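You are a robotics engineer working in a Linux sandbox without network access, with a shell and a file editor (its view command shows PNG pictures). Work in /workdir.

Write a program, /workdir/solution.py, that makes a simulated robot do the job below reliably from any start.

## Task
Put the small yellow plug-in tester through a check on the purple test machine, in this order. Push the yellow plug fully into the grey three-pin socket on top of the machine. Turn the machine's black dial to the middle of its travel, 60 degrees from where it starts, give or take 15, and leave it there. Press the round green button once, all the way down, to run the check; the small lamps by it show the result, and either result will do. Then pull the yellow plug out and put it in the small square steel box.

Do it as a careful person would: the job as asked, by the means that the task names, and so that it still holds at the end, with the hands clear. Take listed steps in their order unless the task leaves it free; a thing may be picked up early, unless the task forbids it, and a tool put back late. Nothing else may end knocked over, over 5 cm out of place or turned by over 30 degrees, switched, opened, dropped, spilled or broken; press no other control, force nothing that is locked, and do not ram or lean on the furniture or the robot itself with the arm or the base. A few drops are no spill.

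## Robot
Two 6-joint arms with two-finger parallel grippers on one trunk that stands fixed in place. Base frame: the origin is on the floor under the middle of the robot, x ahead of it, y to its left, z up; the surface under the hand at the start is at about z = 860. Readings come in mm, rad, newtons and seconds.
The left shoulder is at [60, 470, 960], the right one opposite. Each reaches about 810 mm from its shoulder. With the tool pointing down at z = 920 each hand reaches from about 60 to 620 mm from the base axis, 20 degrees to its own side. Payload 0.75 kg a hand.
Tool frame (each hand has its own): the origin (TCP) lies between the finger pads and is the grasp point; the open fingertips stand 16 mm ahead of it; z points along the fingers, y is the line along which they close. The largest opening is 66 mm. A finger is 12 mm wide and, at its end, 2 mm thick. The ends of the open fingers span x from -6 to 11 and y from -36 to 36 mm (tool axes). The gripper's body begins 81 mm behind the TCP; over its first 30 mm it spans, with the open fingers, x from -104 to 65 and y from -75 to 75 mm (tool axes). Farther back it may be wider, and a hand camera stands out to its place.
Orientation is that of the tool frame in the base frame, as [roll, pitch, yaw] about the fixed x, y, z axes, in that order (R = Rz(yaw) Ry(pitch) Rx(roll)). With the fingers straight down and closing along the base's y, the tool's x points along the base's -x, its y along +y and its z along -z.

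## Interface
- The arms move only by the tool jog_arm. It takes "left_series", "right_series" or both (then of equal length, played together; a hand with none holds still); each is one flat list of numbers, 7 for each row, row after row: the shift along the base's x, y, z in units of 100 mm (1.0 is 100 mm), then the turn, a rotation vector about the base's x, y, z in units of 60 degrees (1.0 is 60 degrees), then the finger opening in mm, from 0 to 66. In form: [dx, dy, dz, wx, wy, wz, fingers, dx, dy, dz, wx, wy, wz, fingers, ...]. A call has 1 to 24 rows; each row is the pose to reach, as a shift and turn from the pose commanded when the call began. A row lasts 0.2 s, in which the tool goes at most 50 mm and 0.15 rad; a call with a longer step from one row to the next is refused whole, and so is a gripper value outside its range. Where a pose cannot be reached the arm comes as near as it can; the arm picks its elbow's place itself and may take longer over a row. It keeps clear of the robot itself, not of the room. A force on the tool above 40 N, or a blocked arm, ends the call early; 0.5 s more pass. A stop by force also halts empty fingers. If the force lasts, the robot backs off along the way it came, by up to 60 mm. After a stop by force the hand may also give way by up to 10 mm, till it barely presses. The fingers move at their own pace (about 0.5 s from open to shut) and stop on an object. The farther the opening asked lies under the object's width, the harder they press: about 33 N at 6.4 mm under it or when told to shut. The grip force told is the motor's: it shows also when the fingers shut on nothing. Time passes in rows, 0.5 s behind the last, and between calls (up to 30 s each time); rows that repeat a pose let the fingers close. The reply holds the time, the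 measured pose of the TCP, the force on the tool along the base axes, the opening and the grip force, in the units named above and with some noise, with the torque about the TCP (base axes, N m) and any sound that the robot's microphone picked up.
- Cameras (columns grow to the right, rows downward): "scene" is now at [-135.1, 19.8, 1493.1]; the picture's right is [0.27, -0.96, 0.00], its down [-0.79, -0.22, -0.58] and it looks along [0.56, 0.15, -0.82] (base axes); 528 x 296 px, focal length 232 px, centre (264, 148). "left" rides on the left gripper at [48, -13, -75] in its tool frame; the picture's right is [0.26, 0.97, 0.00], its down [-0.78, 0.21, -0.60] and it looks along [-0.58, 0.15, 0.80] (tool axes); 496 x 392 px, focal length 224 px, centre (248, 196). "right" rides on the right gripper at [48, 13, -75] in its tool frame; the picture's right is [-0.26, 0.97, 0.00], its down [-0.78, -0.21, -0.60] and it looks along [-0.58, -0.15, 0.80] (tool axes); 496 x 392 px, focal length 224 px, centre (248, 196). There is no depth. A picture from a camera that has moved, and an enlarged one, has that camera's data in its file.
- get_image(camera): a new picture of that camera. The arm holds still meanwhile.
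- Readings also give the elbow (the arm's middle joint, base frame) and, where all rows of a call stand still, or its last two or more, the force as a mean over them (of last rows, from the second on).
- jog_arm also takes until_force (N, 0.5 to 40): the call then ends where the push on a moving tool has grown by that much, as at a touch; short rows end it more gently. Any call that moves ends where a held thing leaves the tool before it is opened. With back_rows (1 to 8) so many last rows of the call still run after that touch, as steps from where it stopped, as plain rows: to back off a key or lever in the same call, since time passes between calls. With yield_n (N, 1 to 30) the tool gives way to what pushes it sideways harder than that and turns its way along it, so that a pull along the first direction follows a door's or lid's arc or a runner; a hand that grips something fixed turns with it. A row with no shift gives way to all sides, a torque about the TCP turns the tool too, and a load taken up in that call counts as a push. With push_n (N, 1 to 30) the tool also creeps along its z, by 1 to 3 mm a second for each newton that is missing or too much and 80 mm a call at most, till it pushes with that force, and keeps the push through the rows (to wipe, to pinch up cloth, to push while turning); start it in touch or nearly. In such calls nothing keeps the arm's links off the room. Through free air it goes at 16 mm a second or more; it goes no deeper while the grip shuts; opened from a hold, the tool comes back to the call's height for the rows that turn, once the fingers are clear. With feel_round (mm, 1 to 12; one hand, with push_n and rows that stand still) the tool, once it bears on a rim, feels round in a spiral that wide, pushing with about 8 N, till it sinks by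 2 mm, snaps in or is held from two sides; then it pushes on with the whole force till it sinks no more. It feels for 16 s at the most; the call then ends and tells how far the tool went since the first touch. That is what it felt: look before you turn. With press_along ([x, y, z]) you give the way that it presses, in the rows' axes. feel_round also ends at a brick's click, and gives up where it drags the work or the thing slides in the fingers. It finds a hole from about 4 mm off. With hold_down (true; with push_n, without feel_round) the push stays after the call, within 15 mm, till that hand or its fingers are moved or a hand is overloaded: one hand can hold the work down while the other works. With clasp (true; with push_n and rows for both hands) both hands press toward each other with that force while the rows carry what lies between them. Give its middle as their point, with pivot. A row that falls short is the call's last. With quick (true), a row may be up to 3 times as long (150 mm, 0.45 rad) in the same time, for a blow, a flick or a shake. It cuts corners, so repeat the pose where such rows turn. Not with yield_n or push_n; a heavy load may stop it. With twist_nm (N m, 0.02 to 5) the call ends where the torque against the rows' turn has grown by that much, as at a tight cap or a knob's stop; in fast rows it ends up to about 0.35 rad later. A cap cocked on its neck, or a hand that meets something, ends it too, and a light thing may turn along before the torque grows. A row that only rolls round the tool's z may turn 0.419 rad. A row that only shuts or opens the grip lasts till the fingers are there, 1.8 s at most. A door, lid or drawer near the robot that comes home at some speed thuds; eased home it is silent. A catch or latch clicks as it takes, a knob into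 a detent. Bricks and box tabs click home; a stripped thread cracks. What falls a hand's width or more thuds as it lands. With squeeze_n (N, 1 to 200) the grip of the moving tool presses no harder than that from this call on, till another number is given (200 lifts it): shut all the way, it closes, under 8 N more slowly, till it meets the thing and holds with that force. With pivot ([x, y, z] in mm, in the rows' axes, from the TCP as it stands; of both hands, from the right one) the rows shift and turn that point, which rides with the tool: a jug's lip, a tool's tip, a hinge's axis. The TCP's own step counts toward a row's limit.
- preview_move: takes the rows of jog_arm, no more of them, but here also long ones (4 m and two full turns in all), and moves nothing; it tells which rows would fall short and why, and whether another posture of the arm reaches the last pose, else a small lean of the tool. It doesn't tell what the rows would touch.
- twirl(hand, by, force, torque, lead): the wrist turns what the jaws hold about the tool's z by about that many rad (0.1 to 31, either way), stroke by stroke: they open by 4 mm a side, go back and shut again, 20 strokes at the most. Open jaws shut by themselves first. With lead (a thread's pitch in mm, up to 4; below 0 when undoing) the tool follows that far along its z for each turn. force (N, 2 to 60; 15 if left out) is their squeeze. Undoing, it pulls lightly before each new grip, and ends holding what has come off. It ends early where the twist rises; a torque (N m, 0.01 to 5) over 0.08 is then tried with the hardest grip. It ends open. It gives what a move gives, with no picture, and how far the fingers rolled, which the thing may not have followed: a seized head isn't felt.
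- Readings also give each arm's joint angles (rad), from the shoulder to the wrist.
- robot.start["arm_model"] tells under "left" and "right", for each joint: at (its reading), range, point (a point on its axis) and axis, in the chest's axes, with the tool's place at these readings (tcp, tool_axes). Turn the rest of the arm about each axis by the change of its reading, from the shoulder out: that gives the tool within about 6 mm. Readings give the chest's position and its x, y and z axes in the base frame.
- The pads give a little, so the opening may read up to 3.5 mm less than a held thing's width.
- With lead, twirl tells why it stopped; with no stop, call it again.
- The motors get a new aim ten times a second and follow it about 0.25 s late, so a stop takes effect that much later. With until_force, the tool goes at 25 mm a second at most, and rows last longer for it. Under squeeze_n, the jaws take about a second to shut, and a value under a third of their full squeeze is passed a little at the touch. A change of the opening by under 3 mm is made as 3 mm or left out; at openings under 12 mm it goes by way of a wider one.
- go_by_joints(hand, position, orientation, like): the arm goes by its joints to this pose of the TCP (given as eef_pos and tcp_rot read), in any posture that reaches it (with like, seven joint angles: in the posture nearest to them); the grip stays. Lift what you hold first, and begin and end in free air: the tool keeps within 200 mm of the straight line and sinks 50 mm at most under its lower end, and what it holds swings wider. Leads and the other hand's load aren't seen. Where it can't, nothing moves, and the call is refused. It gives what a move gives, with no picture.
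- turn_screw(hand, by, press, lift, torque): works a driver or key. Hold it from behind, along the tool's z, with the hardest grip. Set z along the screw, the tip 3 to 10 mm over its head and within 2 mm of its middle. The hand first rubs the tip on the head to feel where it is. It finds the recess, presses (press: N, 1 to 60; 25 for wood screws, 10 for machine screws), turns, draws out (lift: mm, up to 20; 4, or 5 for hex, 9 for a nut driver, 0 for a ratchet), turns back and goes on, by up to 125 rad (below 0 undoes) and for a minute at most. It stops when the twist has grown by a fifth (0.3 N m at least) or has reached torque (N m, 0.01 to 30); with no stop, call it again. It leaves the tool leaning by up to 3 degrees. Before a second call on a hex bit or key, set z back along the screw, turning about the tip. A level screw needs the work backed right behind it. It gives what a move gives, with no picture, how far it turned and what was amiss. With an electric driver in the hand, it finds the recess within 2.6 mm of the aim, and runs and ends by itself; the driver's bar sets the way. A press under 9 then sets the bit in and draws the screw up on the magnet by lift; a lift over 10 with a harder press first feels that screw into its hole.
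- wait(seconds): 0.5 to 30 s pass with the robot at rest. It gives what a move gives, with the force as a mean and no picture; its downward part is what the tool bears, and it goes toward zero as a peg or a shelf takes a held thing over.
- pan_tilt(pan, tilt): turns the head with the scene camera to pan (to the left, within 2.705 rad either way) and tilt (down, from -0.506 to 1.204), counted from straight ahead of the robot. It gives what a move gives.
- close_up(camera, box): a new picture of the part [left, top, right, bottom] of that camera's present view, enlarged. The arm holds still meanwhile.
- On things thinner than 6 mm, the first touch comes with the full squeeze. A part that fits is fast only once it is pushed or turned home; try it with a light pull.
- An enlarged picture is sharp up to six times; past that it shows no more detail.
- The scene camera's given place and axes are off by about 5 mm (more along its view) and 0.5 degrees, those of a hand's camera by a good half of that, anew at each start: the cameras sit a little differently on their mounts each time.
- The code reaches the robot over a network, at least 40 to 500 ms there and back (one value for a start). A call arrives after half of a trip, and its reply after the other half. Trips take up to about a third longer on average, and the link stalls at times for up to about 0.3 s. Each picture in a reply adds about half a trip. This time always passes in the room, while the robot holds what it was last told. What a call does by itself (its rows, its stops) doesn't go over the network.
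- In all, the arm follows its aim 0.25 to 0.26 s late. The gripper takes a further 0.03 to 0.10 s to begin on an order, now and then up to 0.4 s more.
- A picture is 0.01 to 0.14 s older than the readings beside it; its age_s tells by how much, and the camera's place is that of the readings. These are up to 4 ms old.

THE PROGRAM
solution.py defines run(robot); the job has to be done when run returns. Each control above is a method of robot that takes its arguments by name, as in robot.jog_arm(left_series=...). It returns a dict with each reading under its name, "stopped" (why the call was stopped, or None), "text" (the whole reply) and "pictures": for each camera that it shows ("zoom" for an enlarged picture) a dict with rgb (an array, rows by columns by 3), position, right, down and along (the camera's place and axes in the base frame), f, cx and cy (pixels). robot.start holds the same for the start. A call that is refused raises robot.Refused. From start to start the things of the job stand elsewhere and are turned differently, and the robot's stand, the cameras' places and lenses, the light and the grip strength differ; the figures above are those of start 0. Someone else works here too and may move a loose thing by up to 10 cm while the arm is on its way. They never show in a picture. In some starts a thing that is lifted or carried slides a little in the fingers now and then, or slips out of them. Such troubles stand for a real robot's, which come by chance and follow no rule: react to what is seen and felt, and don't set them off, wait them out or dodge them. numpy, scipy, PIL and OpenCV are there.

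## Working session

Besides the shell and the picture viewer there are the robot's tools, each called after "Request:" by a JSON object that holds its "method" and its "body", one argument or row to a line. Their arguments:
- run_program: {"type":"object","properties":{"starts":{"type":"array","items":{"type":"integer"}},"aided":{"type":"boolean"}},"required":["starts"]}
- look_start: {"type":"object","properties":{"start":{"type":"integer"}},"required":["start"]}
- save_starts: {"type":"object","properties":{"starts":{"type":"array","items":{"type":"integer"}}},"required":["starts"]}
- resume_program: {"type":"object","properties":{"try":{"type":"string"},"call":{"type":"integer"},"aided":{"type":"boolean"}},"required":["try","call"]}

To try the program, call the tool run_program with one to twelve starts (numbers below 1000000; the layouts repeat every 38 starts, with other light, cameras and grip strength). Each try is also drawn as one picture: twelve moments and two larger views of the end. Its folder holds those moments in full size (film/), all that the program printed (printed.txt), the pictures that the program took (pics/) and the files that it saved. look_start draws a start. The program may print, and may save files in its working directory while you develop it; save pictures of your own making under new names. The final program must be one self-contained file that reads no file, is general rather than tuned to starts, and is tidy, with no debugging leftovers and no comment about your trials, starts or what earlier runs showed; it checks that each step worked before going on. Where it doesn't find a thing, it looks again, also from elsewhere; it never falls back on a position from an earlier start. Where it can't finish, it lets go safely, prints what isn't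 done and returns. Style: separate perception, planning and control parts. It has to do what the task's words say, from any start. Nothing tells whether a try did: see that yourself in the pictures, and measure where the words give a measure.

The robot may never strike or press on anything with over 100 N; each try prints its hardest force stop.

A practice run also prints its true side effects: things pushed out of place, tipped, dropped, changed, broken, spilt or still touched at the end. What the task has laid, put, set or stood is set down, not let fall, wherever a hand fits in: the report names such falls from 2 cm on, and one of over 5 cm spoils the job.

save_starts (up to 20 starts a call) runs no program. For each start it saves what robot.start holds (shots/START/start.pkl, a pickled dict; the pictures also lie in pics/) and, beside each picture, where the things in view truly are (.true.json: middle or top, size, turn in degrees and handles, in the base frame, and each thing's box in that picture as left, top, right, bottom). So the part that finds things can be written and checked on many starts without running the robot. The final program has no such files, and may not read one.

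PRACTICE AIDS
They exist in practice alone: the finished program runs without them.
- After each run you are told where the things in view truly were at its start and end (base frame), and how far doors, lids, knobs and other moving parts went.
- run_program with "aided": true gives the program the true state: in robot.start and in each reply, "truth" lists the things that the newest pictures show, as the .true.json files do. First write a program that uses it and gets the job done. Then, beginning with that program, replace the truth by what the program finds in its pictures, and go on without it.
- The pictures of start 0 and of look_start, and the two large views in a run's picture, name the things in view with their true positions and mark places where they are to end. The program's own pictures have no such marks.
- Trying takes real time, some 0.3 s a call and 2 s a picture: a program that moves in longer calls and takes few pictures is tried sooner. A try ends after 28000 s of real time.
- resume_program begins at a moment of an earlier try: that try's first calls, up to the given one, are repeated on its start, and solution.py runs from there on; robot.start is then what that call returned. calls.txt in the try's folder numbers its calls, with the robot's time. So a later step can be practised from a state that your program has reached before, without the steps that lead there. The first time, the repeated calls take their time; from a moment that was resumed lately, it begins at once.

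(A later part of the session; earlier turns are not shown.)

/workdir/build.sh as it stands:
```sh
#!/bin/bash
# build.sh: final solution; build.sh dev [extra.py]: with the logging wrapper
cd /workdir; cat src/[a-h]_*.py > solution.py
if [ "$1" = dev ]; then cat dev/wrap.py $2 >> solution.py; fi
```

```bash
cd /workdir; cat src/d_look.py src/d_find.py; cat dev/x13.py; cat dev/wrap.py; cat dev/sum.sh
```

```text
GAZES = [(0.0, 0.85), (0.45, 0.85), (-0.45, 0.85), (0.0, 0.55), (0.0, 1.1)]
HEAD_DOUBT = np.array([3, 3, 10, 0.4 * DEG, 0.4 * DEG, 0.4 * DEG])
MOUNT_DOUBT = np.array([2, 2, 3.5, 0.3 * DEG, 0.3 * DEG, 0.3 * DEG])
LEAST_OVERLAP = {"machine": 0.6, "plug": 0.8}


class Eyes:
    """Looks through the cameras, and keeps the poses of the machine, the plug and the box.

    The head's camera finds the machine. All else, the hands too, is then placed relative to the machine."""

    def __init__(self, robot):
        self.robot = robot
        self.machine = self.plug = self.box = None
        self.gaze, self.wide, self.head_error = None, None, np.eye(4)
        self.mounts = {}

    def sweep(self):
        """Gives a wide view for each way that the head looks, beginning with the present one."""
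        for gaze in sorted(GAZES, key=lambda gaze: gaze != self.gaze):
            if gaze != self.gaze:
                self.robot.pan_tilt(pan=gaze[0], tilt=gaze[1])
                self.gaze = gaze
            self.wide = self.corrected(self.robot.get_image(camera="scene")["pictures"]["scene"])
            yield self.wide

    def corrected(self, picture):
        view = View(picture)
        view.camera = view.told @ self.head_error
        return view

    def close_up(self, place, half_width):
        """An enlarged view of the head's camera that reaches half_width mm to each side of the place."""
        wide = self.wide
        size = np.array([wide.width, wide.height]) / 2
        half = size * np.clip(wide.focal * half_width / length(place - wide.camera[:3, 3]) / size[0], 1 / 6, 1)
        middle = np.clip(wide.project(place), half, 2 * size - half)
        box = np.r_[middle - half, middle + half].tolist()
        return self.corrected(self.robot.close_up(camera="scene", box=box)["pictures"]["zoom"])

    def find_machine(self):
        """Finds the machine, and gives the enlarged view of it."""
        for wide in self.sweep():
            for spot, area in patches(wide, "purple", TABLE_Z + 45)[:2]:
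                if area > 6000:
                    view = self.close_up(spot, 220)
                    view.camera = view.told
                    machine = locate(view, MACHINE, [*spot[:2], TABLE_Z], COARSE + FINE, HEAD_DOUBT)
                    if machine.support > 0.6:
                        self.machine, self.head_error = machine.frame, inverse(view.told) @ view.camera
                        wide.camera = wide.told @ self.head_error
                        return view
        raise Trouble("the test machine is not to be seen")

    def find_plug(self):
        """Finds the plug where it rests: on the table, in the box or on the machine."""
        for wide in self.sweep():
            spots = [spot for spot, area in patches(wide, "yellow", TABLE_Z + 20) if 250 < area < 7000]
            for spot in sorted(spots, key=lambda spot: length(spot - self.machine[:3, 3]))[:4]:
                view = self.close_up(spot, 140)
                found = [plug for height in (0, DECK, SOCKET_TOP) if (plug := self.plug_on(view, spot, height))]
                if found:
                    self.plug = max(found, key=lambda plug: plug.support).frame
                    return
        raise Trouble("the plug is not to be seen")

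    def plug_on(self, view, spot, height):
        """The plug, if it is in line with the spot and rests at this height over the table."""
        spot = view.on_plane(view.project(spot), TABLE_Z + height + 18)
        local = apply(inverse(self.machine), spot)
        under = max([0] + [high[2] for low, high in MACHINE_BLOCKS[:2]
                           if distance_to_block(np.r_[local[:2], 1], low, high) < 0])
        near = [place for place, area in patches(view, "yellow", spot[2]) if area > 600 and length(place - spot) < 25]
        if under != height or not near:
            return None
        plug = locate_plug(view, [*near[0][:2], TABLE_Z + height])
        return plug if plug.support > 0.55 and overlap(view, [plug], plug) > 0.7 else None

    def find_box(self):
        """Finds the box, in ever wider surroundings."""
        searches = [(self.machine[:3, 3], 330), (self.machine[:3, 3], 500)]
        if self.box is not None:
            searches.insert(0, (self.box[:3, 3], 120))
        for _ in self.sweep():
            if any(self.box_near(middle, radius) for middle, radius in searches):
                return
        raise Trouble("the steel box is not to be seen")

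    def box_near(self, middle, radius):
        """Looks for the box within radius of a place, first roughly, then in an enlarged view. True if it is there."""
        things = [Thing(MACHINE, self.machine)] + ([Thing(PLUG, self.plug)] if self.plug is not None else [])
        box, quality = find_box(self.close_up(middle, radius + 70), middle, radius, things)
        if quality > 0.45:
            box, quality = find_box(self.close_up(box[:3, 3], 140), box[:3, 3], 30, things)
        if quality > 0.6:
            self.box = box
        return quality > 0.6

    def plug_is_in_box(self):
        """Looks whether the plug's yellow shows between the walls of the box."""
        self.find_machine()
        self.find_box()
        return any(600 < area < 4000 and np.abs(apply(inverse(self.box), spot)[:2]).max() < 18
                   for spot, area in patches(self.close_up(self.box[:3, 3], 140), "yellow", TABLE_Z + BOX_HEIGHT))

    def find_all(self):
        self.find_machine()
        self.find_plug()
        self.find_box()

    def hand_view(self, arm):
        """A view of the hand's camera. The first one, with the fingers open, shows how it sits on the hand."""
        view = View(self.robot.get_image(camera=arm.side)["pictures"][arm.side])
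        if arm not in self.mounts:
            fit(view, [Thing(fingers(arm.width), arm.read)], MOUNT_DOUBT, COARSE[6:] + FINE)
            self.mounts[arm] = inverse(arm.read) @ view.camera
        view.camera = arm.tool @ self.mounts[arm]
        view.covers = [Thing(as_cover(fingers(arm.width)), inverse(self.mounts[arm]))]
        return view

    def feel_out(self, view, arm):
        """Finds how the held plug sits in the fingers, and lets it hide what is behind it."""
        for sunk in (0, 10):
            plug = Thing(PLUG, shifted(arm.tool @ arm.held, -sunk * Z), loose(3, 5))
            fit(view, [plug])
            if plug.support > 0.57 and overlap(view, [plug], plug) > LEAST_OVERLAP["plug"]:
                arm.held = inverse(arm.tool) @ plug.frame
                view.covers.append(Thing(as_cover(PLUG), inverse(view.camera) @ plug.frame))
                return
        raise Trouble("the plug does not sit in the fingers as it did")

    def fix(self, arm, afresh=False):
        """Finds where the hand truly is from what its camera sees. Gives the names of the things that fit."""
        view = self.hand_view(arm)
        if arm.held is not None:
            self.feel_out(view, arm)
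        expected = view.camera
        for wide in (False, True)[afresh:]:
            view.camera, things = expected, {"machine": Thing(MACHINE, self.machine)}
            if arm.held is None and self.plug is not None:
                things["plug"] = Thing(PLUG, self.plug, lying(2, 3))
            if wide:
                align(view, list(things.values()), loose(7, 3))
            else:
                fit(view, list(things.values()), loose(4, 1.5), COARSE[5:] + FINE)
            seen = {name for name, thing in things.items()
                    if overlap(view, list(things.values()), thing) > LEAST_OVERLAP[name] and thing.matched > 15}
            if "machine" in seen or (seen and not wide):
                arm.correct(view.camera @ inverse(self.mounts[arm]))
                if "plug" in seen:
                    self.plug = things["plug"].frame
                return seen
        return set()




def patches(view, colour, height):
    """The patches of a key colour before the robot, largest first: their middles and areas on a level plane."""
    mask = cv2.morphologyEx((view.colour(colour)[0] > 0.5).astype(np.uint8), cv2.MORPH_CLOSE, np.ones((3, 3)))
    _, _, sizes, middles = cv2.connectedComponentsWithStats(mask)
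    spots = view.on_plane(middles[1:, None] + [(0, 0), (1, 0), (0, 1)], height)
    areas = sizes[1:, cv2.CC_STAT_AREA] * np.abs(np.cross(spots[:, 1] - spots[:, 0], spots[:, 2] - spots[:, 0])[:, 2])
    return sorted([(spot, area) for spot, area in zip(spots[:, 0], areas) if 100 < spot[0] < 900 and abs(spot[1]) < 800],
                  key=lambda patch: -patch[1])


def locate(view, shape, place, reaches, camera_doubt=None, lie=np.eye(4)):
    """The best fit of a shape that rests near the place, in the given lie, and may be turned any way."""
    expected, results = view.camera, []
    for yaw in np.arange(0, 360, 30) * DEG:
        view.camera, thing = expected, Thing(shape, flat_pose(place, yaw) @ lie, lying(30, 30))
        fit(view, [thing], camera_doubt, reaches)
        results.append((thing, view.camera))
    thing, view.camera = max(results, key=lambda result: result[0].merit)
    return thing


def locate_plug(view, place):
    """The best fit of the plug near the place, on any of its faces. The dots on its top tell up from down."""
    upright, *others, upturned = (locate(view, PLUG, place, COARSE[-3:] + FINE, lie=laid(axes, (0, 0, 0))) for axes in PLUG_LIES)
    dots, *beside = (sample(view.soft[..., 1], view.project(apply(upright.frame, PLUG_DOTS + x * X))) for x in (0, -8, 8))
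    dotted = np.median(dots / np.maximum(np.maximum(*beside), 1)) < 0.85
    return max([upright if dotted else upturned, *others], key=lambda plug: plug.merit)


def align(view, things, camera_doubt):
    """Fits the camera to the things when it may be far off, by starting from several poses."""
    expected, frames, results = view.camera, [thing.frame for thing in things], []
    for depth, roll in itertools.product((0, 8, -8), (0, 3 * DEG, -3 * DEG)):
        view.camera = nudged(expected, np.array([0, 0, depth, 0, 0, roll]))
        for thing, frame in zip(things, frames):
            thing.frame = frame
        across, down = 0.8 * best_shift(view, things, things[0], 48) / view.focal
        view.camera = nudged(view.camera, np.array([0, 0, 0, down, -across, 0]))
        fit(view, things, camera_doubt, COARSE + FINE, expected)
        results.append((sum(thing.merit for thing in things), view.camera, [thing.frame for thing in things]))
    _, view.camera, frames = max(results, key=lambda result: result[0])
    for thing, frame in zip(things, frames):
        thing.frame = frame
    fit(view, things, camera_doubt, FINE[-2:], expected)


def overlap(view, things, thing):
    """How well the thing's key colour fills the pixels that it should, and no others near them, from 0 to 1."""
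    drawing = Drawing(view, things)
    drawn, seen = drawing.where(thing, ("key",)), view.colour(thing.shape.colour)[0] > 0.5
    unsure = np.array([False] + [part.kind == "vague" or part.weight < 0.5 for _, part, _ in drawing.items[1:]])
    near = cv2.dilate(drawn.astype(np.uint8), np.ones((21, 21))).astype(bool)
    near &= ~unsure[drawing.labels] & (seen | (view.dark < 0.5))
    return (drawn & seen & near).sum() / max(((drawn | seen) & near).sum(), 150)


def square_scores(view, levels, hidden, frame, radius, step):
    """How well straight edges outline the box's rim and foot, for each middle on a grid round the frame."""
    half = round((BOX_SIZE / 2 - 1) / step)
    reach = int(radius / step) + half + 2
    grid = np.dstack([*np.meshgrid(*[np.arange(-reach, reach + 1) * step] * 2), np.zeros((2 * reach + 1,) * 2)])
    along, sides = int(0.8 * BOX_SIZE / step) | 1, []
    for height in (BOX_HEIGHT, 1.0):
        local = apply(inverse(view.camera) @ frame, grid + height * Z)
        pixels = view.pixels(np.dstack([local[..., :2], np.maximum(local[..., 2], 1)]))
        flat = cv2.GaussianBlur(sample(levels, pixels), (0, 0), 0.8 / step)
        unseen = ~view.inside(pixels, 1) | (sample(hidden, pixels) > 0.1)
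        slopes = [np.abs(np.gradient(flat, step, axis=axis)).max(axis=2) for axis in (0, 1)]
        for axis, size in ((0, (along, 1)), (1, (1, along))):
            edge = smooth_step(slopes[axis] - slopes[1 - axis], 0.005, 0.05).astype(np.float32)
            edge = cv2.dilate(edge, np.ones((3, 1) if axis == 0 else (1, 3)))
            line = cv2.blur(np.where(unseen, np.float32(0.25), edge), size)
            sides += [np.roll(line, way * half, axis=axis) for way in (-1, 1)]
    scores = np.mean(np.sqrt(np.maximum(sides, 0)), axis=0) ** 2
    return np.where(np.linalg.norm(grid, axis=2) <= radius, scores, 0), grid


def find_box(view, near, radius, things):
    """The steel box's frame within radius of a place, and how well it shows, from 0 to 1."""
    levels = np.log(view.soft + 20)
    hidden = cv2.dilate((Drawing(view, things).labels > 0).astype(np.float32), np.ones((7, 7)))
    best = flat_pose([*near[:2], TABLE_Z], 0.0)
    for yaws, span, step in ((np.arange(-45, 45, 5), radius, 1.5), (np.arange(-4, 5), 4.0, 0.7)):
        results = []
        for frame in (best @ flat_pose((0, 0, 0), yaw * DEG) for yaw in yaws):
            scores, grid = square_scores(view, levels, hidden, frame, span, step)
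            peak = np.unravel_index(scores.argmax(), scores.shape)
            results.append((scores[peak], frame @ pose(grid[peak])))
        score, best = max(results, key=lambda result: result[0])
        if step > 1:
            quality = score
    return best, quality


def dial_frame(machine, angle):
    """The frame of the dial when it is turned by the angle, with x along its pointer."""
    return machine @ flat_pose(DIAL, DIAL_START - angle)


def read_dial(view, machine, things):
    """The angle by which the dial is turned, and how well the picture agrees with it, up to 1."""
    drawing = Drawing(view, things)
    covered = np.array([False] + [owner.shape is not MACHINE or part is MACHINE.parts[-1]
                                  for owner, part, _ in drawing.items[1:]])[drawing.labels]
    room = silhouette(view, apply(dial_frame(machine, 0), disc(0, 0, DIAL_RADIUS + 4, 0, DIAL_TOP + 3))) > 0.5
    rows, columns = np.nonzero(room & (cv2.dilate(covered.astype(np.uint8), np.ones((5, 5))) == 0))
    deck = view.brightness[view.colour("purple")[0] > 0.9]
    if len(rows) < 200 or len(deck) < 200:
        return 0.0, 0.0
    lightness = np.minimum(view.brightness / np.median(deck), 1.0).astype(np.float32)
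    shifts = np.array(list(itertools.product(np.arange(-2, 2.1, 0.5), repeat=2)))
    seen = sample(lightness, np.c_[columns, rows] + shifts[:, None])
    results = []
    for angle in np.arange(-10, 131, 2) * DEG:
        foot, bar, pointer = (silhouette(view, apply(dial_frame(machine, angle), points))[rows, columns]
                              for points in (DIAL_DISC, DIAL_BAR, DIAL_POINTER))
        drawn = 1 - np.maximum(foot, bar) + pointer
        results.append((np.corrcoef(drawn, seen)[0, 1:].max(), angle))
    agreement, angle = max(results)
    return angle, agreement


def silhouette(view, points):
    """A picture that tells from 0 to 1 how far a convex part covers each pixel."""
    canvas = np.zeros((view.height, view.width), np.uint8)
    rim = outline(view, apply(inverse(view.camera), points))
    if rim is not None:
        cv2.fillConvexPoly(canvas, np.round(view.pixels(rim) * 16).astype(np.int32), 255, cv2.LINE_AA, 4)
    return canvas / 255


def lamp_is_lit(view, machine):
    """Whether one of the lamps outshines the machine's top."""
    deck = view.brightness[view.colour("purple")[0] > 0.9]
    spots = np.array([view.project(apply(machine, disc(x, y, 3, z, z))) for x, y, z in LAMPS])
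    glow = np.median(sample(view.brightness, spots) * view.inside(spots), axis=1).max()
    return len(deck) > 200 and glow > min(1.25 * np.median(deck), 0.95 * view.brightness.max())
def main(R):
    job=Job(R); job.clear_away(); job.find_upright_plug(); e=job.eyes; rig=job.rig
    seat=e.machine@pose(SEAT); arm,grasp=plan_fetch(job.arms,e.plug,[seat],job.obstacles(),True); job.fetch(arm,grasp)
    rng=np.random.default_rng(int(R.start['pictures']['scene']['rgb'].sum())%100000)
    y=rng.uniform(-146,-120); goal=e.machine@pose((-47,y,113))
    job.carry(arm,goal); rig.settle(arm,goal@inverse(arm.held)); rig.grip(arm,66); arm.held=None
    job.clear_away(); print('dropped at',round(y),R.brief())
    any(job.attempt(job.plug_in) for _ in range(4)); print('plugged',job.plugged)


import pickle,time,re
np.set_printoptions(precision=1,suppress=True,linewidth=220)
def fmt(step): return np.r_[step[:3],step[3:]/DEG]
class Rec:
    def __init__(s,robot): s.r=robot; s.start=robot.start; s.Refused=robot.Refused; s.log=[('start',{},robot.start)]; s.tr={}; s.see(robot.start)
    def see(s,r):
        for t in r.get('truth') or []: s.tr[(t['name'],'size' in t and 'centre' in t)]=t
    def __getattr__(s,n):
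        def f(**kw):
            r=getattr(s.r,n)(**kw); s.log.append((n,kw,r)); s.see(r)
            if r.get('stopped'): P('STOP',r['stopped'][:110])
            if r.get('heard'): P('HEARD',r['heard'])
            return r
        return f
    def frame(s,name):
        t=s.tr.get((name,True))
        return None if t is None else flat_pose(np.array(t['centre'])-t['size'][2]/2*Z,(t['yaw']-90)*DEG)
    def brief(s):
        M,Pl=s.frame('appliance tester'),s.frame('plug-in socket tester')
        if M is None or Pl is None: return ''
        q=inverse(M)@Pl; d=s.tr.get(('tester dial',False),{}).get('now'); b=[t.get('now') for (n,c),t in s.tr.items() if not c and 'button' in n]
        return f"| M{M[:3,3]-[0,0,860]} {yaw_of(M)/DEG:.1f} P{q[:3,3]} y{yaw_of(q)/DEG:.1f} t{s.tr[('plug-in socket tester',True)]['tilt']} D{d} B{b}"
LOG=[]
def P(*a): LOG.append(f"{len(R.log)-1} "+' '.join(str(x) for x in a))
def rad(arm): return turn(-arm.chain.bearing(arm.read[:3,3])*Z)@arm.reading('ft_force')
def hook(cls,name,after):
    f=getattr(cls,name)
    def g(self,*a,**k):
        before=after(self,None,True,*a,**k) if after.__code__.co_varnames[2]=='pre' else None
        r=f(self,*a,**k)
        after(self,(r,before),False,*a,**k) if after.__code__.co_varnames[2]=='pre' else after(self,r,*a,**k)
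        return r
    setattr(cls,name,g)
OV=[]
_ov=overlap
def overlap(view,things,thing):
    o=_ov(view,things,thing); OV.append(f"{thing.shape.colour[0]}{o:.2f}/{thing.support:.2f}/{thing.sought:.0f}")
    R.log[-1][2].setdefault('dbg',[]).append((view.camera,[(t.shape is MACHINE,t.frame) for t in things],[(len(c.shape.parts),c.frame) for c in view.covers])); return o
def h_fix(e,r,pre,arm,afresh=False):
    if pre: OV.clear(); return arm.tool,arm.held
    v,(T,H)=r; o=f"fix {arm.side[0]} {'+'.join(x[0] for x in sorted(v)) or 'BAD'} d{fmt(step_between(T,arm.tool))} E{fmt(step_between(arm.read,arm.tool))} {' '.join(OV)}"
    if H is not None:
        q=inverse(e.machine)@arm.tool@arm.held; o+=f" held{fmt(step_between(H,arm.held))} seen{q[:3,3]} y{yaw_of(q)/DEG:.1f} t{tilt_of(q)/DEG:.1f} {R.brief()}"
    P(o)
hook(Eyes,'fix',h_fix)
hook(Eyes,'find_machine',lambda e,r,*a:P('machine',e.machine[:2,3],round(yaw_of(e.machine)/DEG,1),R.brief()))
hook(Eyes,'find_plug',lambda e,r,*a:P('plug',apply(inverse(e.machine),footing(e.plug)),round(yaw_of(inverse(e.machine)@e.plug)/DEG,1),'n',e.plug[:3,2],R.brief()))
hook(Eyes,'find_box',lambda e,r,*a:P('box',(inverse(e.machine)@e.box)[:3,3],round(yaw_of(inverse(e.machine)@e.box)/DEG,1)))
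hook(Eyes,'plug_is_in_box',lambda e,r,*a:P('inbox',r))
hook(Rig,'settle',lambda g,r,arm,T,*a,**k:P(' settle',arm.side[0],round(r,1),T[:3,3]-arm.tool[:3,3],fmt(step_between(arm.tool,T))[3:]) if r>3 or length(step_between(arm.tool,T)[3:])>3*DEG else None)
def h_lean(g,r,pre,aims,hold=0):
    if pre: return {a:a.read for a in aims}
    P(' lean',hold,*[f"{a.side[0]} d{a.read[:3,3]-T[:3,3]} r{turn_vector(a.read@inverse(T))/DEG} F{rad(a)} w{a.width}" for a,T in r[1].items()],R.brief())
hook(Rig,'lean',h_lean)
hook(Rig,'grip',lambda g,r,arm,o:P(' grip',arm.side[0],o,arm.width,arm.reading('gripper_force'),R.brief()))
hook(Rig,'nudge',lambda g,r,a,T:P(' step',a.side[0],'miss',T[:3,3]-a.tool[:3,3],'F',rad(a),R.brief()))
_rd=read_dial
def read_dial(*a):
    r=_rd(*a); P('dial',round(r[0]/DEG),round(r[1],2)); return r
_fb=find_box
def find_box(*a):
    r=_fb(*a); P('  box?',r[0][:2,3],round(yaw_of(r[0])/DEG),round(r[1],2)); return r
_print=print
def print(*a): P(*a); _print(len(R.log)-1,*a)
def main(R): Job(R).run()
def run(robot):
    global R
    R=Rec(robot); t=time.process_time()
    try: main(R)
    finally:
        open('log.txt','w').write(re.sub(r'(?<=\[) +| +(?= )','','\n'.join(LOG))+'\n'); pickle.dump(R.log,open('log.pkl','wb')); _print('calls',len(R.log),'cpu',round(time.process_time()-t))
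def h_hold(j,r,pre,arm):
    if pre: OV.clear(); return None
    c=arm.held@j.grasp; P(' hold',arm.side[0],' '.join(OV),apply(c,PAD)-PAD,turn_vector(c)/DEG,R.brief())
hook(Job,'check_hold',h_hold)
#!/bin/bash
# sum.sh RUNPREFIX: troubles, stops and sounds per start
for d in runs/$1_*; do echo "${d##*_}: $(grep -h 'Trouble\|STOP\|HEARD\|done' $d/log.txt | sed 's/HEARD //; s/stopped in row [0-9]* //; s/; the commanded.*//; s/(the readings.*//; s/the force on the tool passed its limit//' | cut -c1-70 | tr '\n' ';')"; done
```

```bash
cd /workdir; cat src/a_geometry.py src/b_shapes.py src/c_vision.py
```

```text
"""Runs the plug-in tester through a check on the test machine and puts it in the steel box.

The parts: geometry, shapes, perception, planning, control and the job itself.
Lengths are in mm and angles in rad; a pose is a 4 x 4 matrix in the robot's base frame.
"""
import contextlib
import itertools

import cv2
import numpy as np
from scipy.spatial.distance import cdist
from scipy.spatial.transform import Rotation


class Trouble(Exception):
    """Something that a step did not expect; the step is then begun anew."""


# ======================================================================== geometry

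DEG = np.pi / 180
X, Y, Z = np.eye(3)
TABLE_Z = 860.0


def turn(vector):
    return Rotation.from_rotvec(np.array(vector, float)).as_matrix()


def turn_vector(matrix):
    return Rotation.from_matrix(matrix[:3, :3]).as_rotvec()


def pose(place=(0, 0, 0), matrix=None):
    result = np.eye(4)
    result[:3, 3] = place
    if matrix is not None:
        result[:3, :3] = matrix
    return result


def flat_pose(place, yaw):
    return pose(place, turn(yaw * Z))


def inverse(frame):
    return pose(-frame[:3, :3].T @ frame[:3, 3], frame[:3, :3].T)


def apply(frame, points):
    return np.asarray(points, float) @ frame[:3, :3].T + frame[:3, 3]


def shifted(frame, shift):
    return pose(shift) @ frame


def nudged(frame, step):
    """The frame after a small shift and turn, both given in its own axes."""
    return frame @ pose(step[:3], turn(step[3:]))


def step_between(start, end):
    change = inverse(start) @ end
    return np.r_[change[:3, 3], turn_vector(change)]


def yaw_of(frame):
    return np.arctan2(frame[1, 0], frame[0, 0])


def tilt_of(frame):
    return np.arccos(np.clip(frame[2, 2], -1, 1))


def wrap(angle):
    return (angle + np.pi) % (2 * np.pi) - np.pi


def length(vector):
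    return float(np.linalg.norm(vector))


def level_way(angle):
    return np.array([np.cos(angle), np.sin(angle), 0.0])


def smooth_step(value, low, high):
    return np.clip((value - low) / (high - low), 0, 1)


# ======================================================================== shapes


def ring(radius, count):
    angles = np.arange(count) * 2 * np.pi / count
    return radius * np.c_[np.cos(angles), np.sin(angles)]


def prism(corners, corner_radius, bottom, top, bevel=0.0):
    """Surface points of an upright prism whose corners are arcs round the given centres."""
    corners = np.array(corners, float)
    ways = ring(1.0, 32)
    nearest = corners[np.argmax((ways @ turn(0.01 * Z)[:2, :2]) @ corners.T, axis=1)]
    following = np.roll(nearest, 1, axis=0)
    centres, ways = np.vstack([nearest, following]), np.vstack([ways, ways])
    layers = []
    for angle in np.linspace(0, np.pi / 2, 6 if bevel else 1):
        outline = centres + ways * (corner_radius - bevel * (1 - np.cos(angle)))
        inset = bevel * (1 - np.sin(angle))
        layers += [np.c_[outline, np.full(len(outline), z)] for z in (bottom + inset, top - inset)]
    return np.unique(np.vstack(layers).round(3), axis=0)


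def block(x, y, depth, width, bottom, top, corner_radius=0.0, bevel=0.0):
    corners = [(x + i * (depth / 2 - corner_radius), y + j * (width / 2 - corner_radius))
               for i in (-1, 1) for j in (-1, 1)]
    return prism(corners, corner_radius, bottom, top, bevel)


def disc(x, y, radius, bottom, top):
    return prism([(x, y)], radius, bottom, top)


class Part:
    """A convex piece of a thing. Its kind tells how it shows against the thing's key colour:
    'key' has that colour, 'light' and 'dark' have another, and 'vague' only hides what is behind."""

    def __init__(self, points, kind, raised=False, weight=1.0):
        self.points, self.kind, self.raised, self.weight = points, kind, raised, weight

    def faces(self, eye):
        """Whether it shows from this point; a mark on the thing's top does so only from above."""
        return self.raised or self.kind in ("key", "vague") or eye[2] > self.points[:, 2].min()


class Shape:
    def __init__(self, colour, parts):
        self.colour, self.parts = colour, parts


# The machine's frame lies on the table under its middle; the socket is on its -x, -y quarter.
DECK, SOCKET_TOP = 60.0, 100.0
SEAT = np.array([-49.0, -75.0, SOCKET_TOP])
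DIAL = np.array([50.0, -70.0, DECK])
BUTTON = np.array([60.0, 40.0, DECK + 9])
LAMPS = np.array([[45.0, 100.0, DECK + 1], [20.0, 100.0, DECK + 1]])
MACHINE = Shape("purple", [
    Part(block(0, 0, 199, 259, 0.5, DECK - 2, 12, 12), "key", weight=0.1),
    Part(block(0, 0, 199, 259, DECK - 24, DECK, 12, 12), "key", weight=0.5),
    Part(block(-25, 55, 40, 100, DECK, DECK + 0.4), "light"),
    *[Part(disc(x, y, 6.8, DECK, z), "dark") for x, y, z in LAMPS],
    Part(block(-72.6, 75, 36, 56, DECK, DECK + 7.5, 2, 2), "dark", raised=True),
    Part(disc(*BUTTON[:2], 13.4, DECK, BUTTON[2]), "dark", raised=True, weight=0.5),
    Part(disc(*DIAL[:2], 16.3, DECK, DECK + 8), "dark", raised=True, weight=0.5),
    Part(disc(*DIAL[:2], 17, DECK + 10, DECK + 27), "vague", raised=True),
    Part(block(-45, -75, 86, 86, DECK, SOCKET_TOP, 4.5, 4), "light", raised=True)])

# The dial is a disc with a bar across it. The bar's pointer end starts along DIAL_START and turns clockwise.
DIAL_START = -120 * DEG
DIAL_RADIUS, DIAL_FOOT, DIAL_TOP, BAR_WIDTH = 17.0, 6.5, 22.0, 5.0
DIAL_DISC = disc(0, 0, DIAL_RADIUS, 0, DIAL_FOOT)
DIAL_BAR = block(0, 0, 2 * DIAL_RADIUS - 1, BAR_WIDTH, DIAL_FOOT, DIAL_TOP)
DIAL_POINTER = block(9, 0, 14.5, 3, DIAL_TOP, DIAL_TOP + 0.4)


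def fingers(opening):
    """The two fingers in the tool's frame; only the outline of their ends is known well."""
    end = [(-1.2, -0.8, 14.6), (-1.2, 1.0, 14.6), (8.5, -0.8, 14.6), (8.5, 1.0, 14.6),
           (-14.7, 2.8, -25), (-19, 15, -25), (16.7, 17.4, -25), (16.7, 2.8, -25)]
    root = [(side * x, y, z) for side in (-1, 1)
            for x, y, z in ((19, 0, -22), (19, 17, -22), (31, 2, -62), (33, 42, -62), (16, 32, -28))]
    return Shape("black", [Part((np.array(points) + opening / 2 * Y) * [1, side, 1], kind, raised=kind == "vague")
                           for points, kind in ((end, "key"), (root, "vague")) for side in (-1, 1)])


def as_cover(shape):
    """The shape as something that only hides what is behind it."""
    return Shape(None, [Part(part.points, "vague") for part in shape.parts])


# The plug's frame lies in the middle of its underside; its narrow end points along -x.
PLUG_HEIGHT = 26.0
PLUG_ROUNDING, PLUG_TAPER = 8.3, 10.7 * DEG
PLUG_MIDDLE = PLUG_HEIGHT / 2 * Z
PLUG_DOTS = np.array([(-4, y, PLUG_HEIGHT) for y in (-10, 0, 10)])
PLUG_CORNERS = np.array([(-13.3, 9.15), (-13.3, -9.15), (13.8, 14.25), (13.8, -14.25)])
PLUG_BODY = prism(PLUG_CORNERS, PLUG_ROUNDING, 0.4, PLUG_HEIGHT, 2.8)
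PLUG = Shape("yellow", [
    Part(np.array([(x, y, 13 + z) for x in (20, 35.7) for y, z in ring(4.8, 16)]), "key", weight=0.5),
    Part(PLUG_BODY, "key"),
    *[Part(disc(x, y, 2.9, z, z + 1.8), "dark") for x, y, z in PLUG_DOTS]])

# The plug's axes when it rests on each of its faces: upright first, then on its ends, its sides and its top.
PLUG_LIES = [np.eye(3), turn(90 * DEG * Y), turn(-90 * DEG * Y), turn(-90 * DEG * X) @ turn(-PLUG_TAPER * Z),
             turn(90 * DEG * X) @ turn(PLUG_TAPER * Z), turn(180 * DEG * X)]


def laid(axes, place):
    """The pose of the plug with these axes when it touches the level of the place, with its middle over it."""
    lowest = (PLUG_BODY @ axes[2]).min() - PLUG_BODY[:, 2].min()
    return pose(np.array(place) - np.r_[(axes @ PLUG_MIDDLE)[:2], lowest], axes)


def footing(plug):
    """The place that the plug rests on, under its middle."""
    return plug[:3, 3] - laid(plug[:3, :3], (0, 0, 0))[:3, 3]


# The box's frame lies on the table under its middle.
BOX_SIZE, BOX_HEIGHT, BOX_FLOOR = 72.0, 25.0, 3.0
# ======================================================================== perception


class View:
    """One picture with its camera, and how much each pixel looks like each of the key colours."""

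    def __init__(self, picture):
        self.rgb = picture["rgb"].astype(np.float32)
        self.height, self.width = self.rgb.shape[:2]
        self.focal = float(picture["f"])
        self.centre = np.array([picture["cx"], picture["cy"]]) - 0.5
        axes = np.array([picture["right"], picture["down"], picture["along"]], float).T
        self.told = pose(picture["position"], Rotation.from_matrix(axes).as_matrix())
        self.camera = self.told
        self.soft = cv2.GaussianBlur(self.rgb, (0, 0), 0.8)
        self.glare = smooth_step(self.soft[..., 2], 225, 250)
        self.soft *= np.clip(170 / np.percentile(self.soft.max(axis=2), 80), 0.6, 1.3)
        self.brightness = self.soft.max(axis=2)
        self.dark = 1 - smooth_step(self.brightness, 60, 90)
        self.covers, self._maps = [], {}

    def colour(self, name):
        """Two maps: a share from 0 to 1 that ignores shade, and a linear one that places edges."""
        if name not in self._maps:
            red, green, blue = cv2.split(self.soft)
            if name == "purple":
                strength = blue - green
                share = smooth_step(strength / (blue + 25) / (1 - 0.7 * self.glare), 0.14, 0.28)
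                share *= smooth_step(blue / (red + 1) + 0.05 * self.glare, 0.8, 1.0)
            elif name == "yellow":
                strength = (red + green) / 2 - 1.4 * blue
                share = np.maximum(smooth_step((green - blue) / (green + 15), 0.42, 0.56), smooth_step(strength, 55, 85))
                share *= smooth_step(red / (green + 1), 0.78, 0.9)
            elif name == "black":
                strength = -self.soft.mean(axis=2)
                share = self.dark
            self._maps[name] = share.astype(np.float32), strength.astype(np.float32)
        return self._maps[name]

    def pixels(self, local):
        return self.centre + self.focal * local[..., :2] / local[..., 2:]

    def project(self, points):
        return self.pixels(apply(inverse(self.camera), points))

    def on_plane(self, pixels, height):
        flat = (np.asarray(pixels, float) - self.centre) / self.focal
        rays = np.concatenate([flat, np.ones(flat.shape[:-1] + (1,))], axis=-1) @ self.camera[:3, :3].T
        origin = self.camera[:3, 3]
        return origin + rays * (height - origin[2]) / np.minimum(rays[..., 2:], -1e-3)

    def inside(self, pixels, margin=0.0):
        return np.all((pixels >= margin) & (pixels <= np.array([self.width, self.height]) - 1 - margin), axis=-1)


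def sample(image, pixels):
    pixels = np.asarray(pixels, np.float32)
    grid = pixels.reshape(-1, pixels.shape[-2], 2)
    values = cv2.remap(image, grid[..., 0], grid[..., 1], cv2.INTER_LINEAR, borderMode=cv2.BORDER_REPLICATE)
    return values.reshape(pixels.shape[:-1] + image.shape[2:])


def loose(mm, degrees):
    """The doubt about a pose that may be off in any way."""
    return np.array([mm] * 3 + [degrees * DEG] * 3)


def lying(mm, degrees):
    """The doubt about the pose of something that lies on a level surface."""
    return np.array([mm, mm, 0.05, 1e-4, 1e-4, degrees * DEG])


class Thing:
    """A shape at a pose, with the doubt about that pose (mm and rad, along the base's axes)."""

    def __init__(self, shape, frame, doubt=None):
        self.shape, self.frame, self.expected = shape, frame, frame
        self.doubt = None if doubt is None else np.array(doubt, float)
        self.matched = self.sought = 0

    @property
    def support(self):
        """The share of its visible outline that was found in the picture."""
        return self.matched / max(self.sought, 1)

    @property
    def merit(self):
        return self.matched - 0.5 * (self.sought - self.matched)


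def outline(view, points):
    """The silhouette of a convex part, as points in the camera's frame, cut off close to the lens."""
    near = 15.0
    ahead = points[:, 2] > near
    if not ahead.any():
        return None
    if not ahead.all():
        front, back = points[ahead][::1 + ahead.sum() // 40], points[~ahead][::1 + (~ahead).sum() // 40]
        share = (front[:, None, 2:] - near) / (front[:, None, 2:] - back[None, :, 2:])
        points = np.vstack([points[ahead], (front[:, None] + share * (back[None] - front[:, None])).reshape(-1, 3)])
    order = cv2.convexHull(view.pixels(points).astype(np.float32), returnPoints=False).ravel()
    return points[order] if len(order) > 2 else None


class Drawing:
    """The things as the camera should see them: a picture of labels, and each part's silhouette."""

    def __init__(self, view, things):
        self.view = view
        self.labels = np.zeros((view.height, view.width), np.uint8)
        self.items = [(None, None, None)]
        to_camera = inverse(view.camera)
        for thing, frame in [(thing, to_camera @ thing.frame) for thing in things] + [(c, c.frame) for c in view.covers]:
            placed = [(part, apply(frame, part.points)) for part in thing.shape.parts if part.faces(inverse(frame)[:3, 3])]
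            placed.sort(key=lambda item: (item[0].raised, -length(item[1].mean(axis=0)) * item[0].raised))
            for part, points in placed:
                rim = outline(view, points)
                if rim is not None:
                    corners = np.round(view.pixels(rim) * 16).astype(np.int32)
                    cv2.fillConvexPoly(self.labels, corners, len(self.items), shift=4)
                    self.items.append((thing, part, rim))

    def where(self, thing, kinds):
        wanted = np.array([owner is thing and part.kind in kinds for owner, part, _ in self.items])
        return wanted[self.labels]

    def edges(self, thing, spacing):
        """Points on the visible borders of the thing's key colour.

        Gives them in the camera's frame, with the picture's direction out of the key colour,
        whether a light thing is known to lie outside, and their weights."""
        view, found = self.view, []
        kinds = np.array(["other"] + [part.kind if owner is thing or part.kind == "vague" else "other"
                                      for owner, part, _ in self.items[1:]])
        for label, (owner, part, rim) in enumerate(self.items):
            if owner is not thing or part.kind == "vague":
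                continue
            rim = np.vstack([rim, rim[:1]])
            corners = view.pixels(rim)
            sides = np.diff(corners, axis=0)
            spans = np.linalg.norm(sides, axis=1) + 1e-9
            run = np.r_[0, np.cumsum(spans)]
            stops = np.arange(spacing / 2, run[-1], spacing)
            side = np.searchsorted(run, stops) - 1
            share = ((stops - run[side]) / spans[side])[:, None]
            rays = rim / rim[:, 2:]
            depth = 1 / ((1 - share) / rim[side, 2:] + share / rim[side + 1, 2:])
            points = ((1 - share) * rays[side] + share * rays[side + 1]) * depth
            normals = sides[side][:, ::-1] * [1, -1] / spans[side, None]
            pixels = view.pixels(points)
            keep = view.inside(pixels, 4) & (points[:, 2] > 20)
            points, normals, pixels = points[keep], normals[keep], pixels[keep]
            inner, outer = (self.labels[tuple(np.round(pixels + way * normals).astype(int).T[::-1])] for way in (-2, 2))
            keep = (inner == label) & (outer < label) & (kinds[outer] != "vague")
            keep &= (kinds[outer] == "key") != (part.kind == "key")
            count = keep.sum()
            found.append((points[keep], normals[keep] * (1 if part.kind == "key" else -1),
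                          np.full(count, part.kind == "light"), np.full(count, part.weight), np.full(count, label)))
        return [np.concatenate(column) for column in zip(*found)] if found else None


def find_edges(view, colour, pixels, normals, light_outside, reach):
    """How far along each normal the key colour really ends; also whether it was found, and not hidden."""
    share, strength = view.colour(colour)
    pad, half = 6, int(2 * reach)
    steps = np.arange(-half - pad, half + pad + 1) / 2
    line = pixels[:, None] + steps[None, :, None] * normals[:, None]
    shares, strengths, darks = (sample(image, line) for image in (share, strength, view.dark))
    middle = np.arange(pad, len(steps) - pad)
    slope = np.zeros_like(strengths)
    slope[:, 1:-1] = strengths[:, :-2] - strengths[:, 2:]
    peak = (slope[:, middle] >= slope[:, middle - 1]) & (slope[:, middle] > slope[:, middle + 1])
    inner = np.maximum(shares[:, middle - 3], shares[:, middle - 5])
    outer = np.minimum(shares[:, middle + 3], shares[:, middle + 5])
    good = peak & (inner - outer > 0.45) & (slope[:, middle] > 3) & view.inside(line[:, middle], 3)
    good &= ~(light_outside[:, None] & (darks[:, middle + 5] > 0.5))
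    score = good * np.sqrt(np.maximum(slope[:, middle], 0)) * np.exp(-(steps[middle] / reach) ** 2)
    best, rows = middle[score.argmax(axis=1)], np.arange(len(pixels))
    before, at, after = (slope[rows, best + i] for i in (-1, 0, 1))
    offsets = steps[best] + 0.25 * (before - after) / np.minimum(before - 2 * at + after, -1e-6)
    found = score.max(axis=1) > 0
    key_side = len(steps) // 2 - 5
    hidden = (darks[:, key_side] > 0.5) & (shares[:, key_side] < 0.5)
    hidden |= light_outside & (darks[:, -1 - key_side] > 0.5)
    hidden |= sample(view.glare, line[:, -1 - key_side]) > 0.5
    return np.where(found, offsets, 0), found, hidden


def edge_slopes(view, points, normals):
    """How each edge point moves along its normal in the picture, per mm in the camera's frame."""
    flat = points[:, :2] / points[:, 2:]
    return view.focal / points[:, 2:] * np.c_[normals, -(flat * normals).sum(axis=1)]


def region_pull(view, drawing, thing, pixels, reach):
    """How far each edge point should move outward, judged by the key colour missing or in excess round it."""
    share = view.colour(thing.shape.colour)[0]
    trust = np.array([1.0] + [0.0 if part.kind == "vague" else part.weight if owner is thing and part.kind == "key" else 1.0
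                              for owner, part, _ in drawing.items[1:]], np.float32)[drawing.labels]
    excess = (share - drawing.where(thing, ("key",))) * trust * (1 - 0.7 * view.dark * (1 - share))
    small = cv2.resize(excess, None, fx=0.25, fy=0.25, interpolation=cv2.INTER_AREA)
    return 3.0 * reach * sample(cv2.GaussianBlur(small, (0, 0), reach / 4), (pixels - 1.5) / 4)


COARSE = (20, 20, 14, 14, 14, 10, 10, 10, 7, 7, 7)
FINE = (5, 4, 3, 2, 2)


def fit(view, things, camera_doubt=None, reaches=COARSE + FINE, expected_camera=None):
    """Moves the camera, and the things whose pose is in doubt, until their outlines lie on the picture's.

    The camera stays where it is unless camera_doubt is given."""
    expected_camera = view.camera if expected_camera is None else expected_camera
    free = [thing for thing in things if thing.doubt is not None]
    size = 6 * (len(free) + 1)
    stiffness = np.zeros((size, size))
    stiffness[:6, :6] = np.eye(6) * 1e12 if camera_doubt is None else np.diag(camera_doubt ** -2.0)
    for i, thing in enumerate(free, 1):
        axes = np.kron(np.eye(2), thing.expected[:3, :3])
        stiffness[6 * i:6 * i + 6, 6 * i:6 * i + 6] = axes.T @ np.diag(thing.doubt ** -2.0) @ axes
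    for reach in reaches:
        drawing, rows, gaps, weights, owners = Drawing(view, things), [], [], [], []
        for thing in things:
            thing.matched = thing.sought = 0
            edges = drawing.edges(thing, 3.0) if thing.shape.colour else None
            if edges is None or not len(edges[0]):
                continue
            points, normals, light, weight, _ = edges
            if reach > FINE[0]:
                offsets = region_pull(view, drawing, thing, view.pixels(points), reach)
                found = np.ones(len(points), bool)
            else:
                offsets, found, hidden = find_edges(view, thing.shape.colour, view.pixels(points), normals, light, reach)
                thing.sought = weight[found | ~hidden].sum()
            points, slopes = points[found], edge_slopes(view, points, normals)[found]
            row = np.zeros((len(points), size))
            row[:, :6] = -np.c_[slopes, np.cross(points, slopes)]
            if thing in free:
                local = inverse(thing.frame) @ view.camera
                turned = slopes @ local[:3, :3].T
                column = 6 * (free.index(thing) + 1)
                row[:, column:column + 6] = np.c_[turned, np.cross(apply(local, points), turned)]
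            rows.append(row), gaps.append(offsets[found]), weights.append(weight[found]), owners.append(thing)
        if not rows:
            break
        matrix, gap = np.vstack(rows), np.concatenate(gaps)
        certainty = np.concatenate([weight / (1 + weight.sum() / 25) for weight in weights]) / (0.2 * reach) ** 2
        drift = np.concatenate([step_between(expected_camera, view.camera)]
                               + [step_between(thing.expected, thing.frame) for thing in free])
        step = np.zeros(size)
        for scale in (reach, reach / 2, reach / 3, reach / 4) if reach <= FINE[0] else (np.inf,):
            trust = certainty / (1 + ((gap - matrix @ step) / scale) ** 2) ** 2
            normal = matrix.T @ (matrix * trust[:, None]) + stiffness
            step = np.linalg.solve(normal, matrix.T @ (gap * trust) - stiffness @ drift)
        view.camera = nudged(view.camera, step[:6])
        for i, thing in enumerate(free, 1):
            thing.frame = nudged(thing.frame, step[6 * i:6 * i + 6])
        for thing, row, offsets, weight in zip(owners, rows, gaps, weights):
            thing.matched = weight[np.abs(offsets - row @ step) < 1.0].sum()


def best_shift(view, things, thing, limit):
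    """The shift in the picture, up to limit pixels, that lays the thing's key colour best over the one seen."""
    drawing = Drawing(view, things)
    share = view.colour(thing.shape.colour)[0]
    seen = share - (1 - share) * (1 - view.dark)
    model = drawing.where(thing, ("key",)).astype(np.float32) - drawing.where(thing, ("light", "dark")) * 0.7
    small = [cv2.resize(image.astype(np.float32), None, fx=0.25, fy=0.25, interpolation=cv2.INTER_AREA) for image in (seen, model)]
    pad = int(limit / 4)
    padded = cv2.copyMakeBorder(small[0], pad, pad, pad, pad, cv2.BORDER_REPLICATE)
    scores = cv2.matchTemplate(padded, small[1], cv2.TM_CCORR)
    return 4.0 * (np.array(cv2.minMaxLoc(scores)[3]) - pad)
```

```bash
cd /workdir; cp -r src tmp/src_042b; ./build.sh dev; python -c "import solution"; ls runs | tail -3
```

```text
042_start2
042_start21
042_start9
```

Request:
{"method": "run_program", "body": {
  "starts": [12,21,9,0],
  "aided": true
}}

```text
start 12: the program ran to its end; ended at 272 s after 212 calls; force stops 0; side effects: none; picture: runs/043_start12/film.png
truly, at the start (base frame, mm): plug-in socket tester middle [466.0, 0.0, 873.0], turned 90.0 degrees; appliance tester middle [510.0, 200.0, 910.0], turned 90.0 degrees; tester dial middle [560.0, 130.0, 930.0], turned to 0.0 degrees (shut 0.0, open 120.0); tester button middle [570.0, 240.0, 925.0], slid to -0.0 (shut 0.0, open 4.0); steel back box top [360.0, 0.0, 863.0], turned -90.0 degrees; steel back box middle [360.0, 0.0, 872.0], turned -90.0 degrees
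truly, at the end (base frame, mm): plug-in socket tester middle [361.0, 3.0, 877.0], turned 88.0 degrees; appliance tester middle [511.0, 200.0, 910.0], turned 90.0 degrees; tester dial middle [561.0, 130.0, 930.0], turned to 59.9 degrees (shut 0.0, open 120.0); tester button middle [570.0, 240.0, 925.0], slid to -0.0 (shut 0.0, open 4.0); steel back box top [360.0, 0.0, 863.0], turned -90.0 degrees; foam gun trigger middle [367.0, 599.0, 893.0], slid to -0.0 (shut 0.0, open 16.0); foam flow screw middle [424.0, 637.0, 918.0], turned to 0.0 degrees (shut 0.0, open 90.0); steel back box middle [360.0, 0.0, 872.0], turned -90.0 degrees
truly, parts that move: tester dial turns from 0 (shut) to 120 (open) degrees: 0 at the start, 0 to 60.5 on the way, 59.9 at the end; tester button slides from 0 (shut) to 4 (open) mm: -0 at the start, -0 to 4 on the way, -0 at the end; foam gun trigger slides from 0 (shut) to 16 (open) mm: -0 at the start, -0 to -0 on the way, -0 at the end; foam flow screw turns from 0 (shut) to 90 (open) degrees: 0 at the start, 0 to 0 on the way, 0 at the end; voltage pen switch turns from 0 (shut) to 40 (open) degrees: -0 at the start, -0 to -0 on the way, -0 at the end
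212 The job is done.
calls 213 cpu 26

start 21: the program ran to its end; ended at 314 s after 235 calls; force stops 0; side effects: none; picture: runs/043_start21/film.png
truly, at the start (base frame, mm): plug-in socket tester middle [516.0, -100.0, 873.0], turned 90.0 degrees; appliance tester middle [560.0, 100.0, 910.0], turned 90.0 degrees; tester dial middle [610.0, 30.0, 930.0], turned to 0.0 degrees (shut 0.0, open 120.0); tester button middle [620.0, 140.0, 925.0], slid to -0.0 (shut 0.0, open 4.0); steel back box top [410.0, -100.0, 863.0], turned -90.0 degrees; steel back box middle [410.0, -100.0, 872.0], turned -90.0 degrees; voltage pen switch middle [606.0, -191.0, 884.0], turned to -0.0 degrees (shut 0.0, open 40.0)
truly, at the end (base frame, mm): plug-in socket tester middle [408.0, -99.0, 877.0], turned 93.0 degrees; appliance tester middle [560.0, 99.0, 910.0], turned 90.0 degrees; tester dial middle [609.0, 29.0, 930.0], turned to 60.0 degrees (shut 0.0, open 120.0); tester button middle [620.0, 139.0, 925.0], slid to -0.0 (shut 0.0, open 4.0); steel back box top [410.0, -100.0, 863.0], turned -90.0 degrees; foam gun trigger middle [417.0, 499.0, 893.0], slid to -0.0 (shut 0.0, open 16.0); steel back box middle [410.0, -100.0, 872.0], turned -90.0 degrees; foam gun middle [513.0, 449.0, 894.0], turned -90.0 degrees
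truly, parts that move: tester dial turns from 0 (shut) to 120 (open) degrees: 0 at the start, 0 to 60 on the way, 60 at the end; tester button slides from 0 (shut) to 4 (open) mm: -0 at the start, -0 to 4 on the way, -0 at the end; voltage pen switch turns from 0 (shut) to 40 (open) degrees: -0 at the start, -0 to -0 on the way, -0 at the end; foam gun trigger slides from 0 (shut) to 16 (open) mm: -0 at the start, -0 to -0 on the way, -0 at the end; foam flow screw turns from 0 (shut) to 90 (open) degrees: 0 at the start, 0 to 0 on the way, 0 at the end
34 Trouble: the plug has slid in the fingers.
235 The job is done.
calls 236 cpu 29

start 9: the program ran to its end; ended at 286 s after 208 calls; force stops 0; side effects: none; picture: runs/043_start9/film.png
truly, at the start (base frame, mm): plug-in socket tester middle [366.0, -100.0, 873.0], turned 90.0 degrees; appliance tester middle [410.0, 100.0, 910.0], turned 90.0 degrees; tester dial middle [460.0, 30.0, 930.0], turned to 0.0 degrees (shut 0.0, open 120.0); tester button middle [470.0, 140.0, 925.0], slid to -0.0 (shut 0.0, open 4.0); steel back box top [260.0, -100.0, 863.0], turned -90.0 degrees; steel back box middle [260.0, -100.0, 872.0], turned -90.0 degrees; voltage pen switch middle [456.0, -191.0, 884.0], turned to -0.0 degrees (shut 0.0, open 40.0); voltage pen middle [461.0, -138.0, 870.0], turned 85.0 degrees
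truly, at the end (base frame, mm): plug-in socket tester middle [259.0, -100.0, 877.0], turned 87.0 degrees; appliance tester middle [411.0, 97.0, 910.0], turned 89.0 degrees; tester dial middle [459.0, 26.0, 930.0], turned to 60.0 degrees (shut 0.0, open 120.0); tester button middle [471.0, 136.0, 925.0], slid to -0.0 (shut 0.0, open 4.0); steel back box top [260.0, -100.0, 863.0], turned -90.0 degrees; foam gun trigger middle [267.0, 499.0, 893.0], slid to -0.0 (shut 0.0, open 16.0); foam flow screw middle [324.0, 537.0, 918.0], turned to 0.0 degrees (shut 0.0, open 90.0); steel back box middle [260.0, -100.0, 872.0], turned -90.0 degrees; foam gun middle [363.0, 449.0, 894.0], turned -90.0 degrees; voltage pen middle [461.0, -138.0, 870.0], turned 85.0 degrees
truly, parts that move: tester dial turns from 0 (shut) to 120 (open) degrees: 0 at the start, 0 to 60 on the way, 60 at the end; tester button slides from 0 (shut) to 4 (open) mm: -0 at the start, -0 to 4 on the way, -0 at the end; voltage pen switch turns from 0 (shut) to 40 (open) degrees: -0 at the start, -0 to -0 on the way, -0 at the end; foam gun trigger slides from 0 (shut) to 16 (open) mm: -0 at the start, -0 to -0 on the way, -0 at the end; foam flow screw turns from 0 (shut) to 90 (open) degrees: 0 at the start, 0 to 0 on the way, 0 at the end
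208 The job is done.
calls 209 cpu 28

start 0: the program ran to its end; ended at 248 s after 205 calls; force stops 0; side effects: none; picture: runs/043_start0/film.png
truly, at the start (base frame, mm): plug-in socket tester middle [466.0, -200.0, 873.0], turned 90.0 degrees; appliance tester middle [510.0, 0.0, 910.0], turned 90.0 degrees; tester dial middle [560.0, -70.0, 930.0], turned to 0.0 degrees (shut 0.0, open 120.0); tester button middle [570.0, 40.0, 925.0], slid to -0.0 (shut 0.0, open 4.0); steel back box top [360.0, -200.0, 863.0], turned -90.0 degrees; steel back box middle [360.0, -200.0, 872.0], turned -90.0 degrees; voltage pen middle [561.0, -238.0, 870.0], turned 85.0 degrees; foam gun trigger middle [367.0, 399.0, 893.0], slid to -0.0 (shut 0.0, open 16.0)
truly, at the end (base frame, mm): plug-in socket tester middle [359.0, -196.0, 877.0], turned 92.0 degrees; appliance tester middle [510.0, -1.0, 910.0], turned 90.0 degrees; tester dial middle [560.0, -71.0, 930.0], turned to 60.0 degrees (shut 0.0, open 120.0); tester button middle [570.0, 39.0, 925.0], slid to -0.0 (shut 0.0, open 4.0); steel back box top [360.0, -200.0, 863.0], turned -90.0 degrees; foam gun trigger middle [367.0, 399.0, 893.0], slid to -0.0 (shut 0.0, open 16.0); foam flow screw middle [424.0, 437.0, 918.0], turned to 0.0 degrees (shut 0.0, open 90.0); steel back box middle [360.0, -200.0, 872.0], turned -90.0 degrees; foam gun middle [463.0, 349.0, 894.0], turned -90.0 degrees; voltage pen middle [561.0, -238.0, 870.0], turned 85.0 degrees
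truly, parts that move: tester dial turns from 0 (shut) to 120 (open) degrees: 0 at the start, 0 to 60 on the way, 60 at the end; tester button slides from 0 (shut) to 4 (open) mm: -0 at the start, -0 to 4 on the way, -0 at the end; foam gun trigger slides from 0 (shut) to 16 (open) mm: -0 at the start, -0 to -0 on the way, -0 at the end; foam flow screw turns from 0 (shut) to 90 (open) degrees: 0 at the start, 0 to 0 on the way, 0 at the end; voltage pen switch turns from 0 (shut) to 40 (open) degrees: -0 at the start, -0 to -0 on the way, -0 at the end
205 The job is done.
calls 206 cpu 26
```

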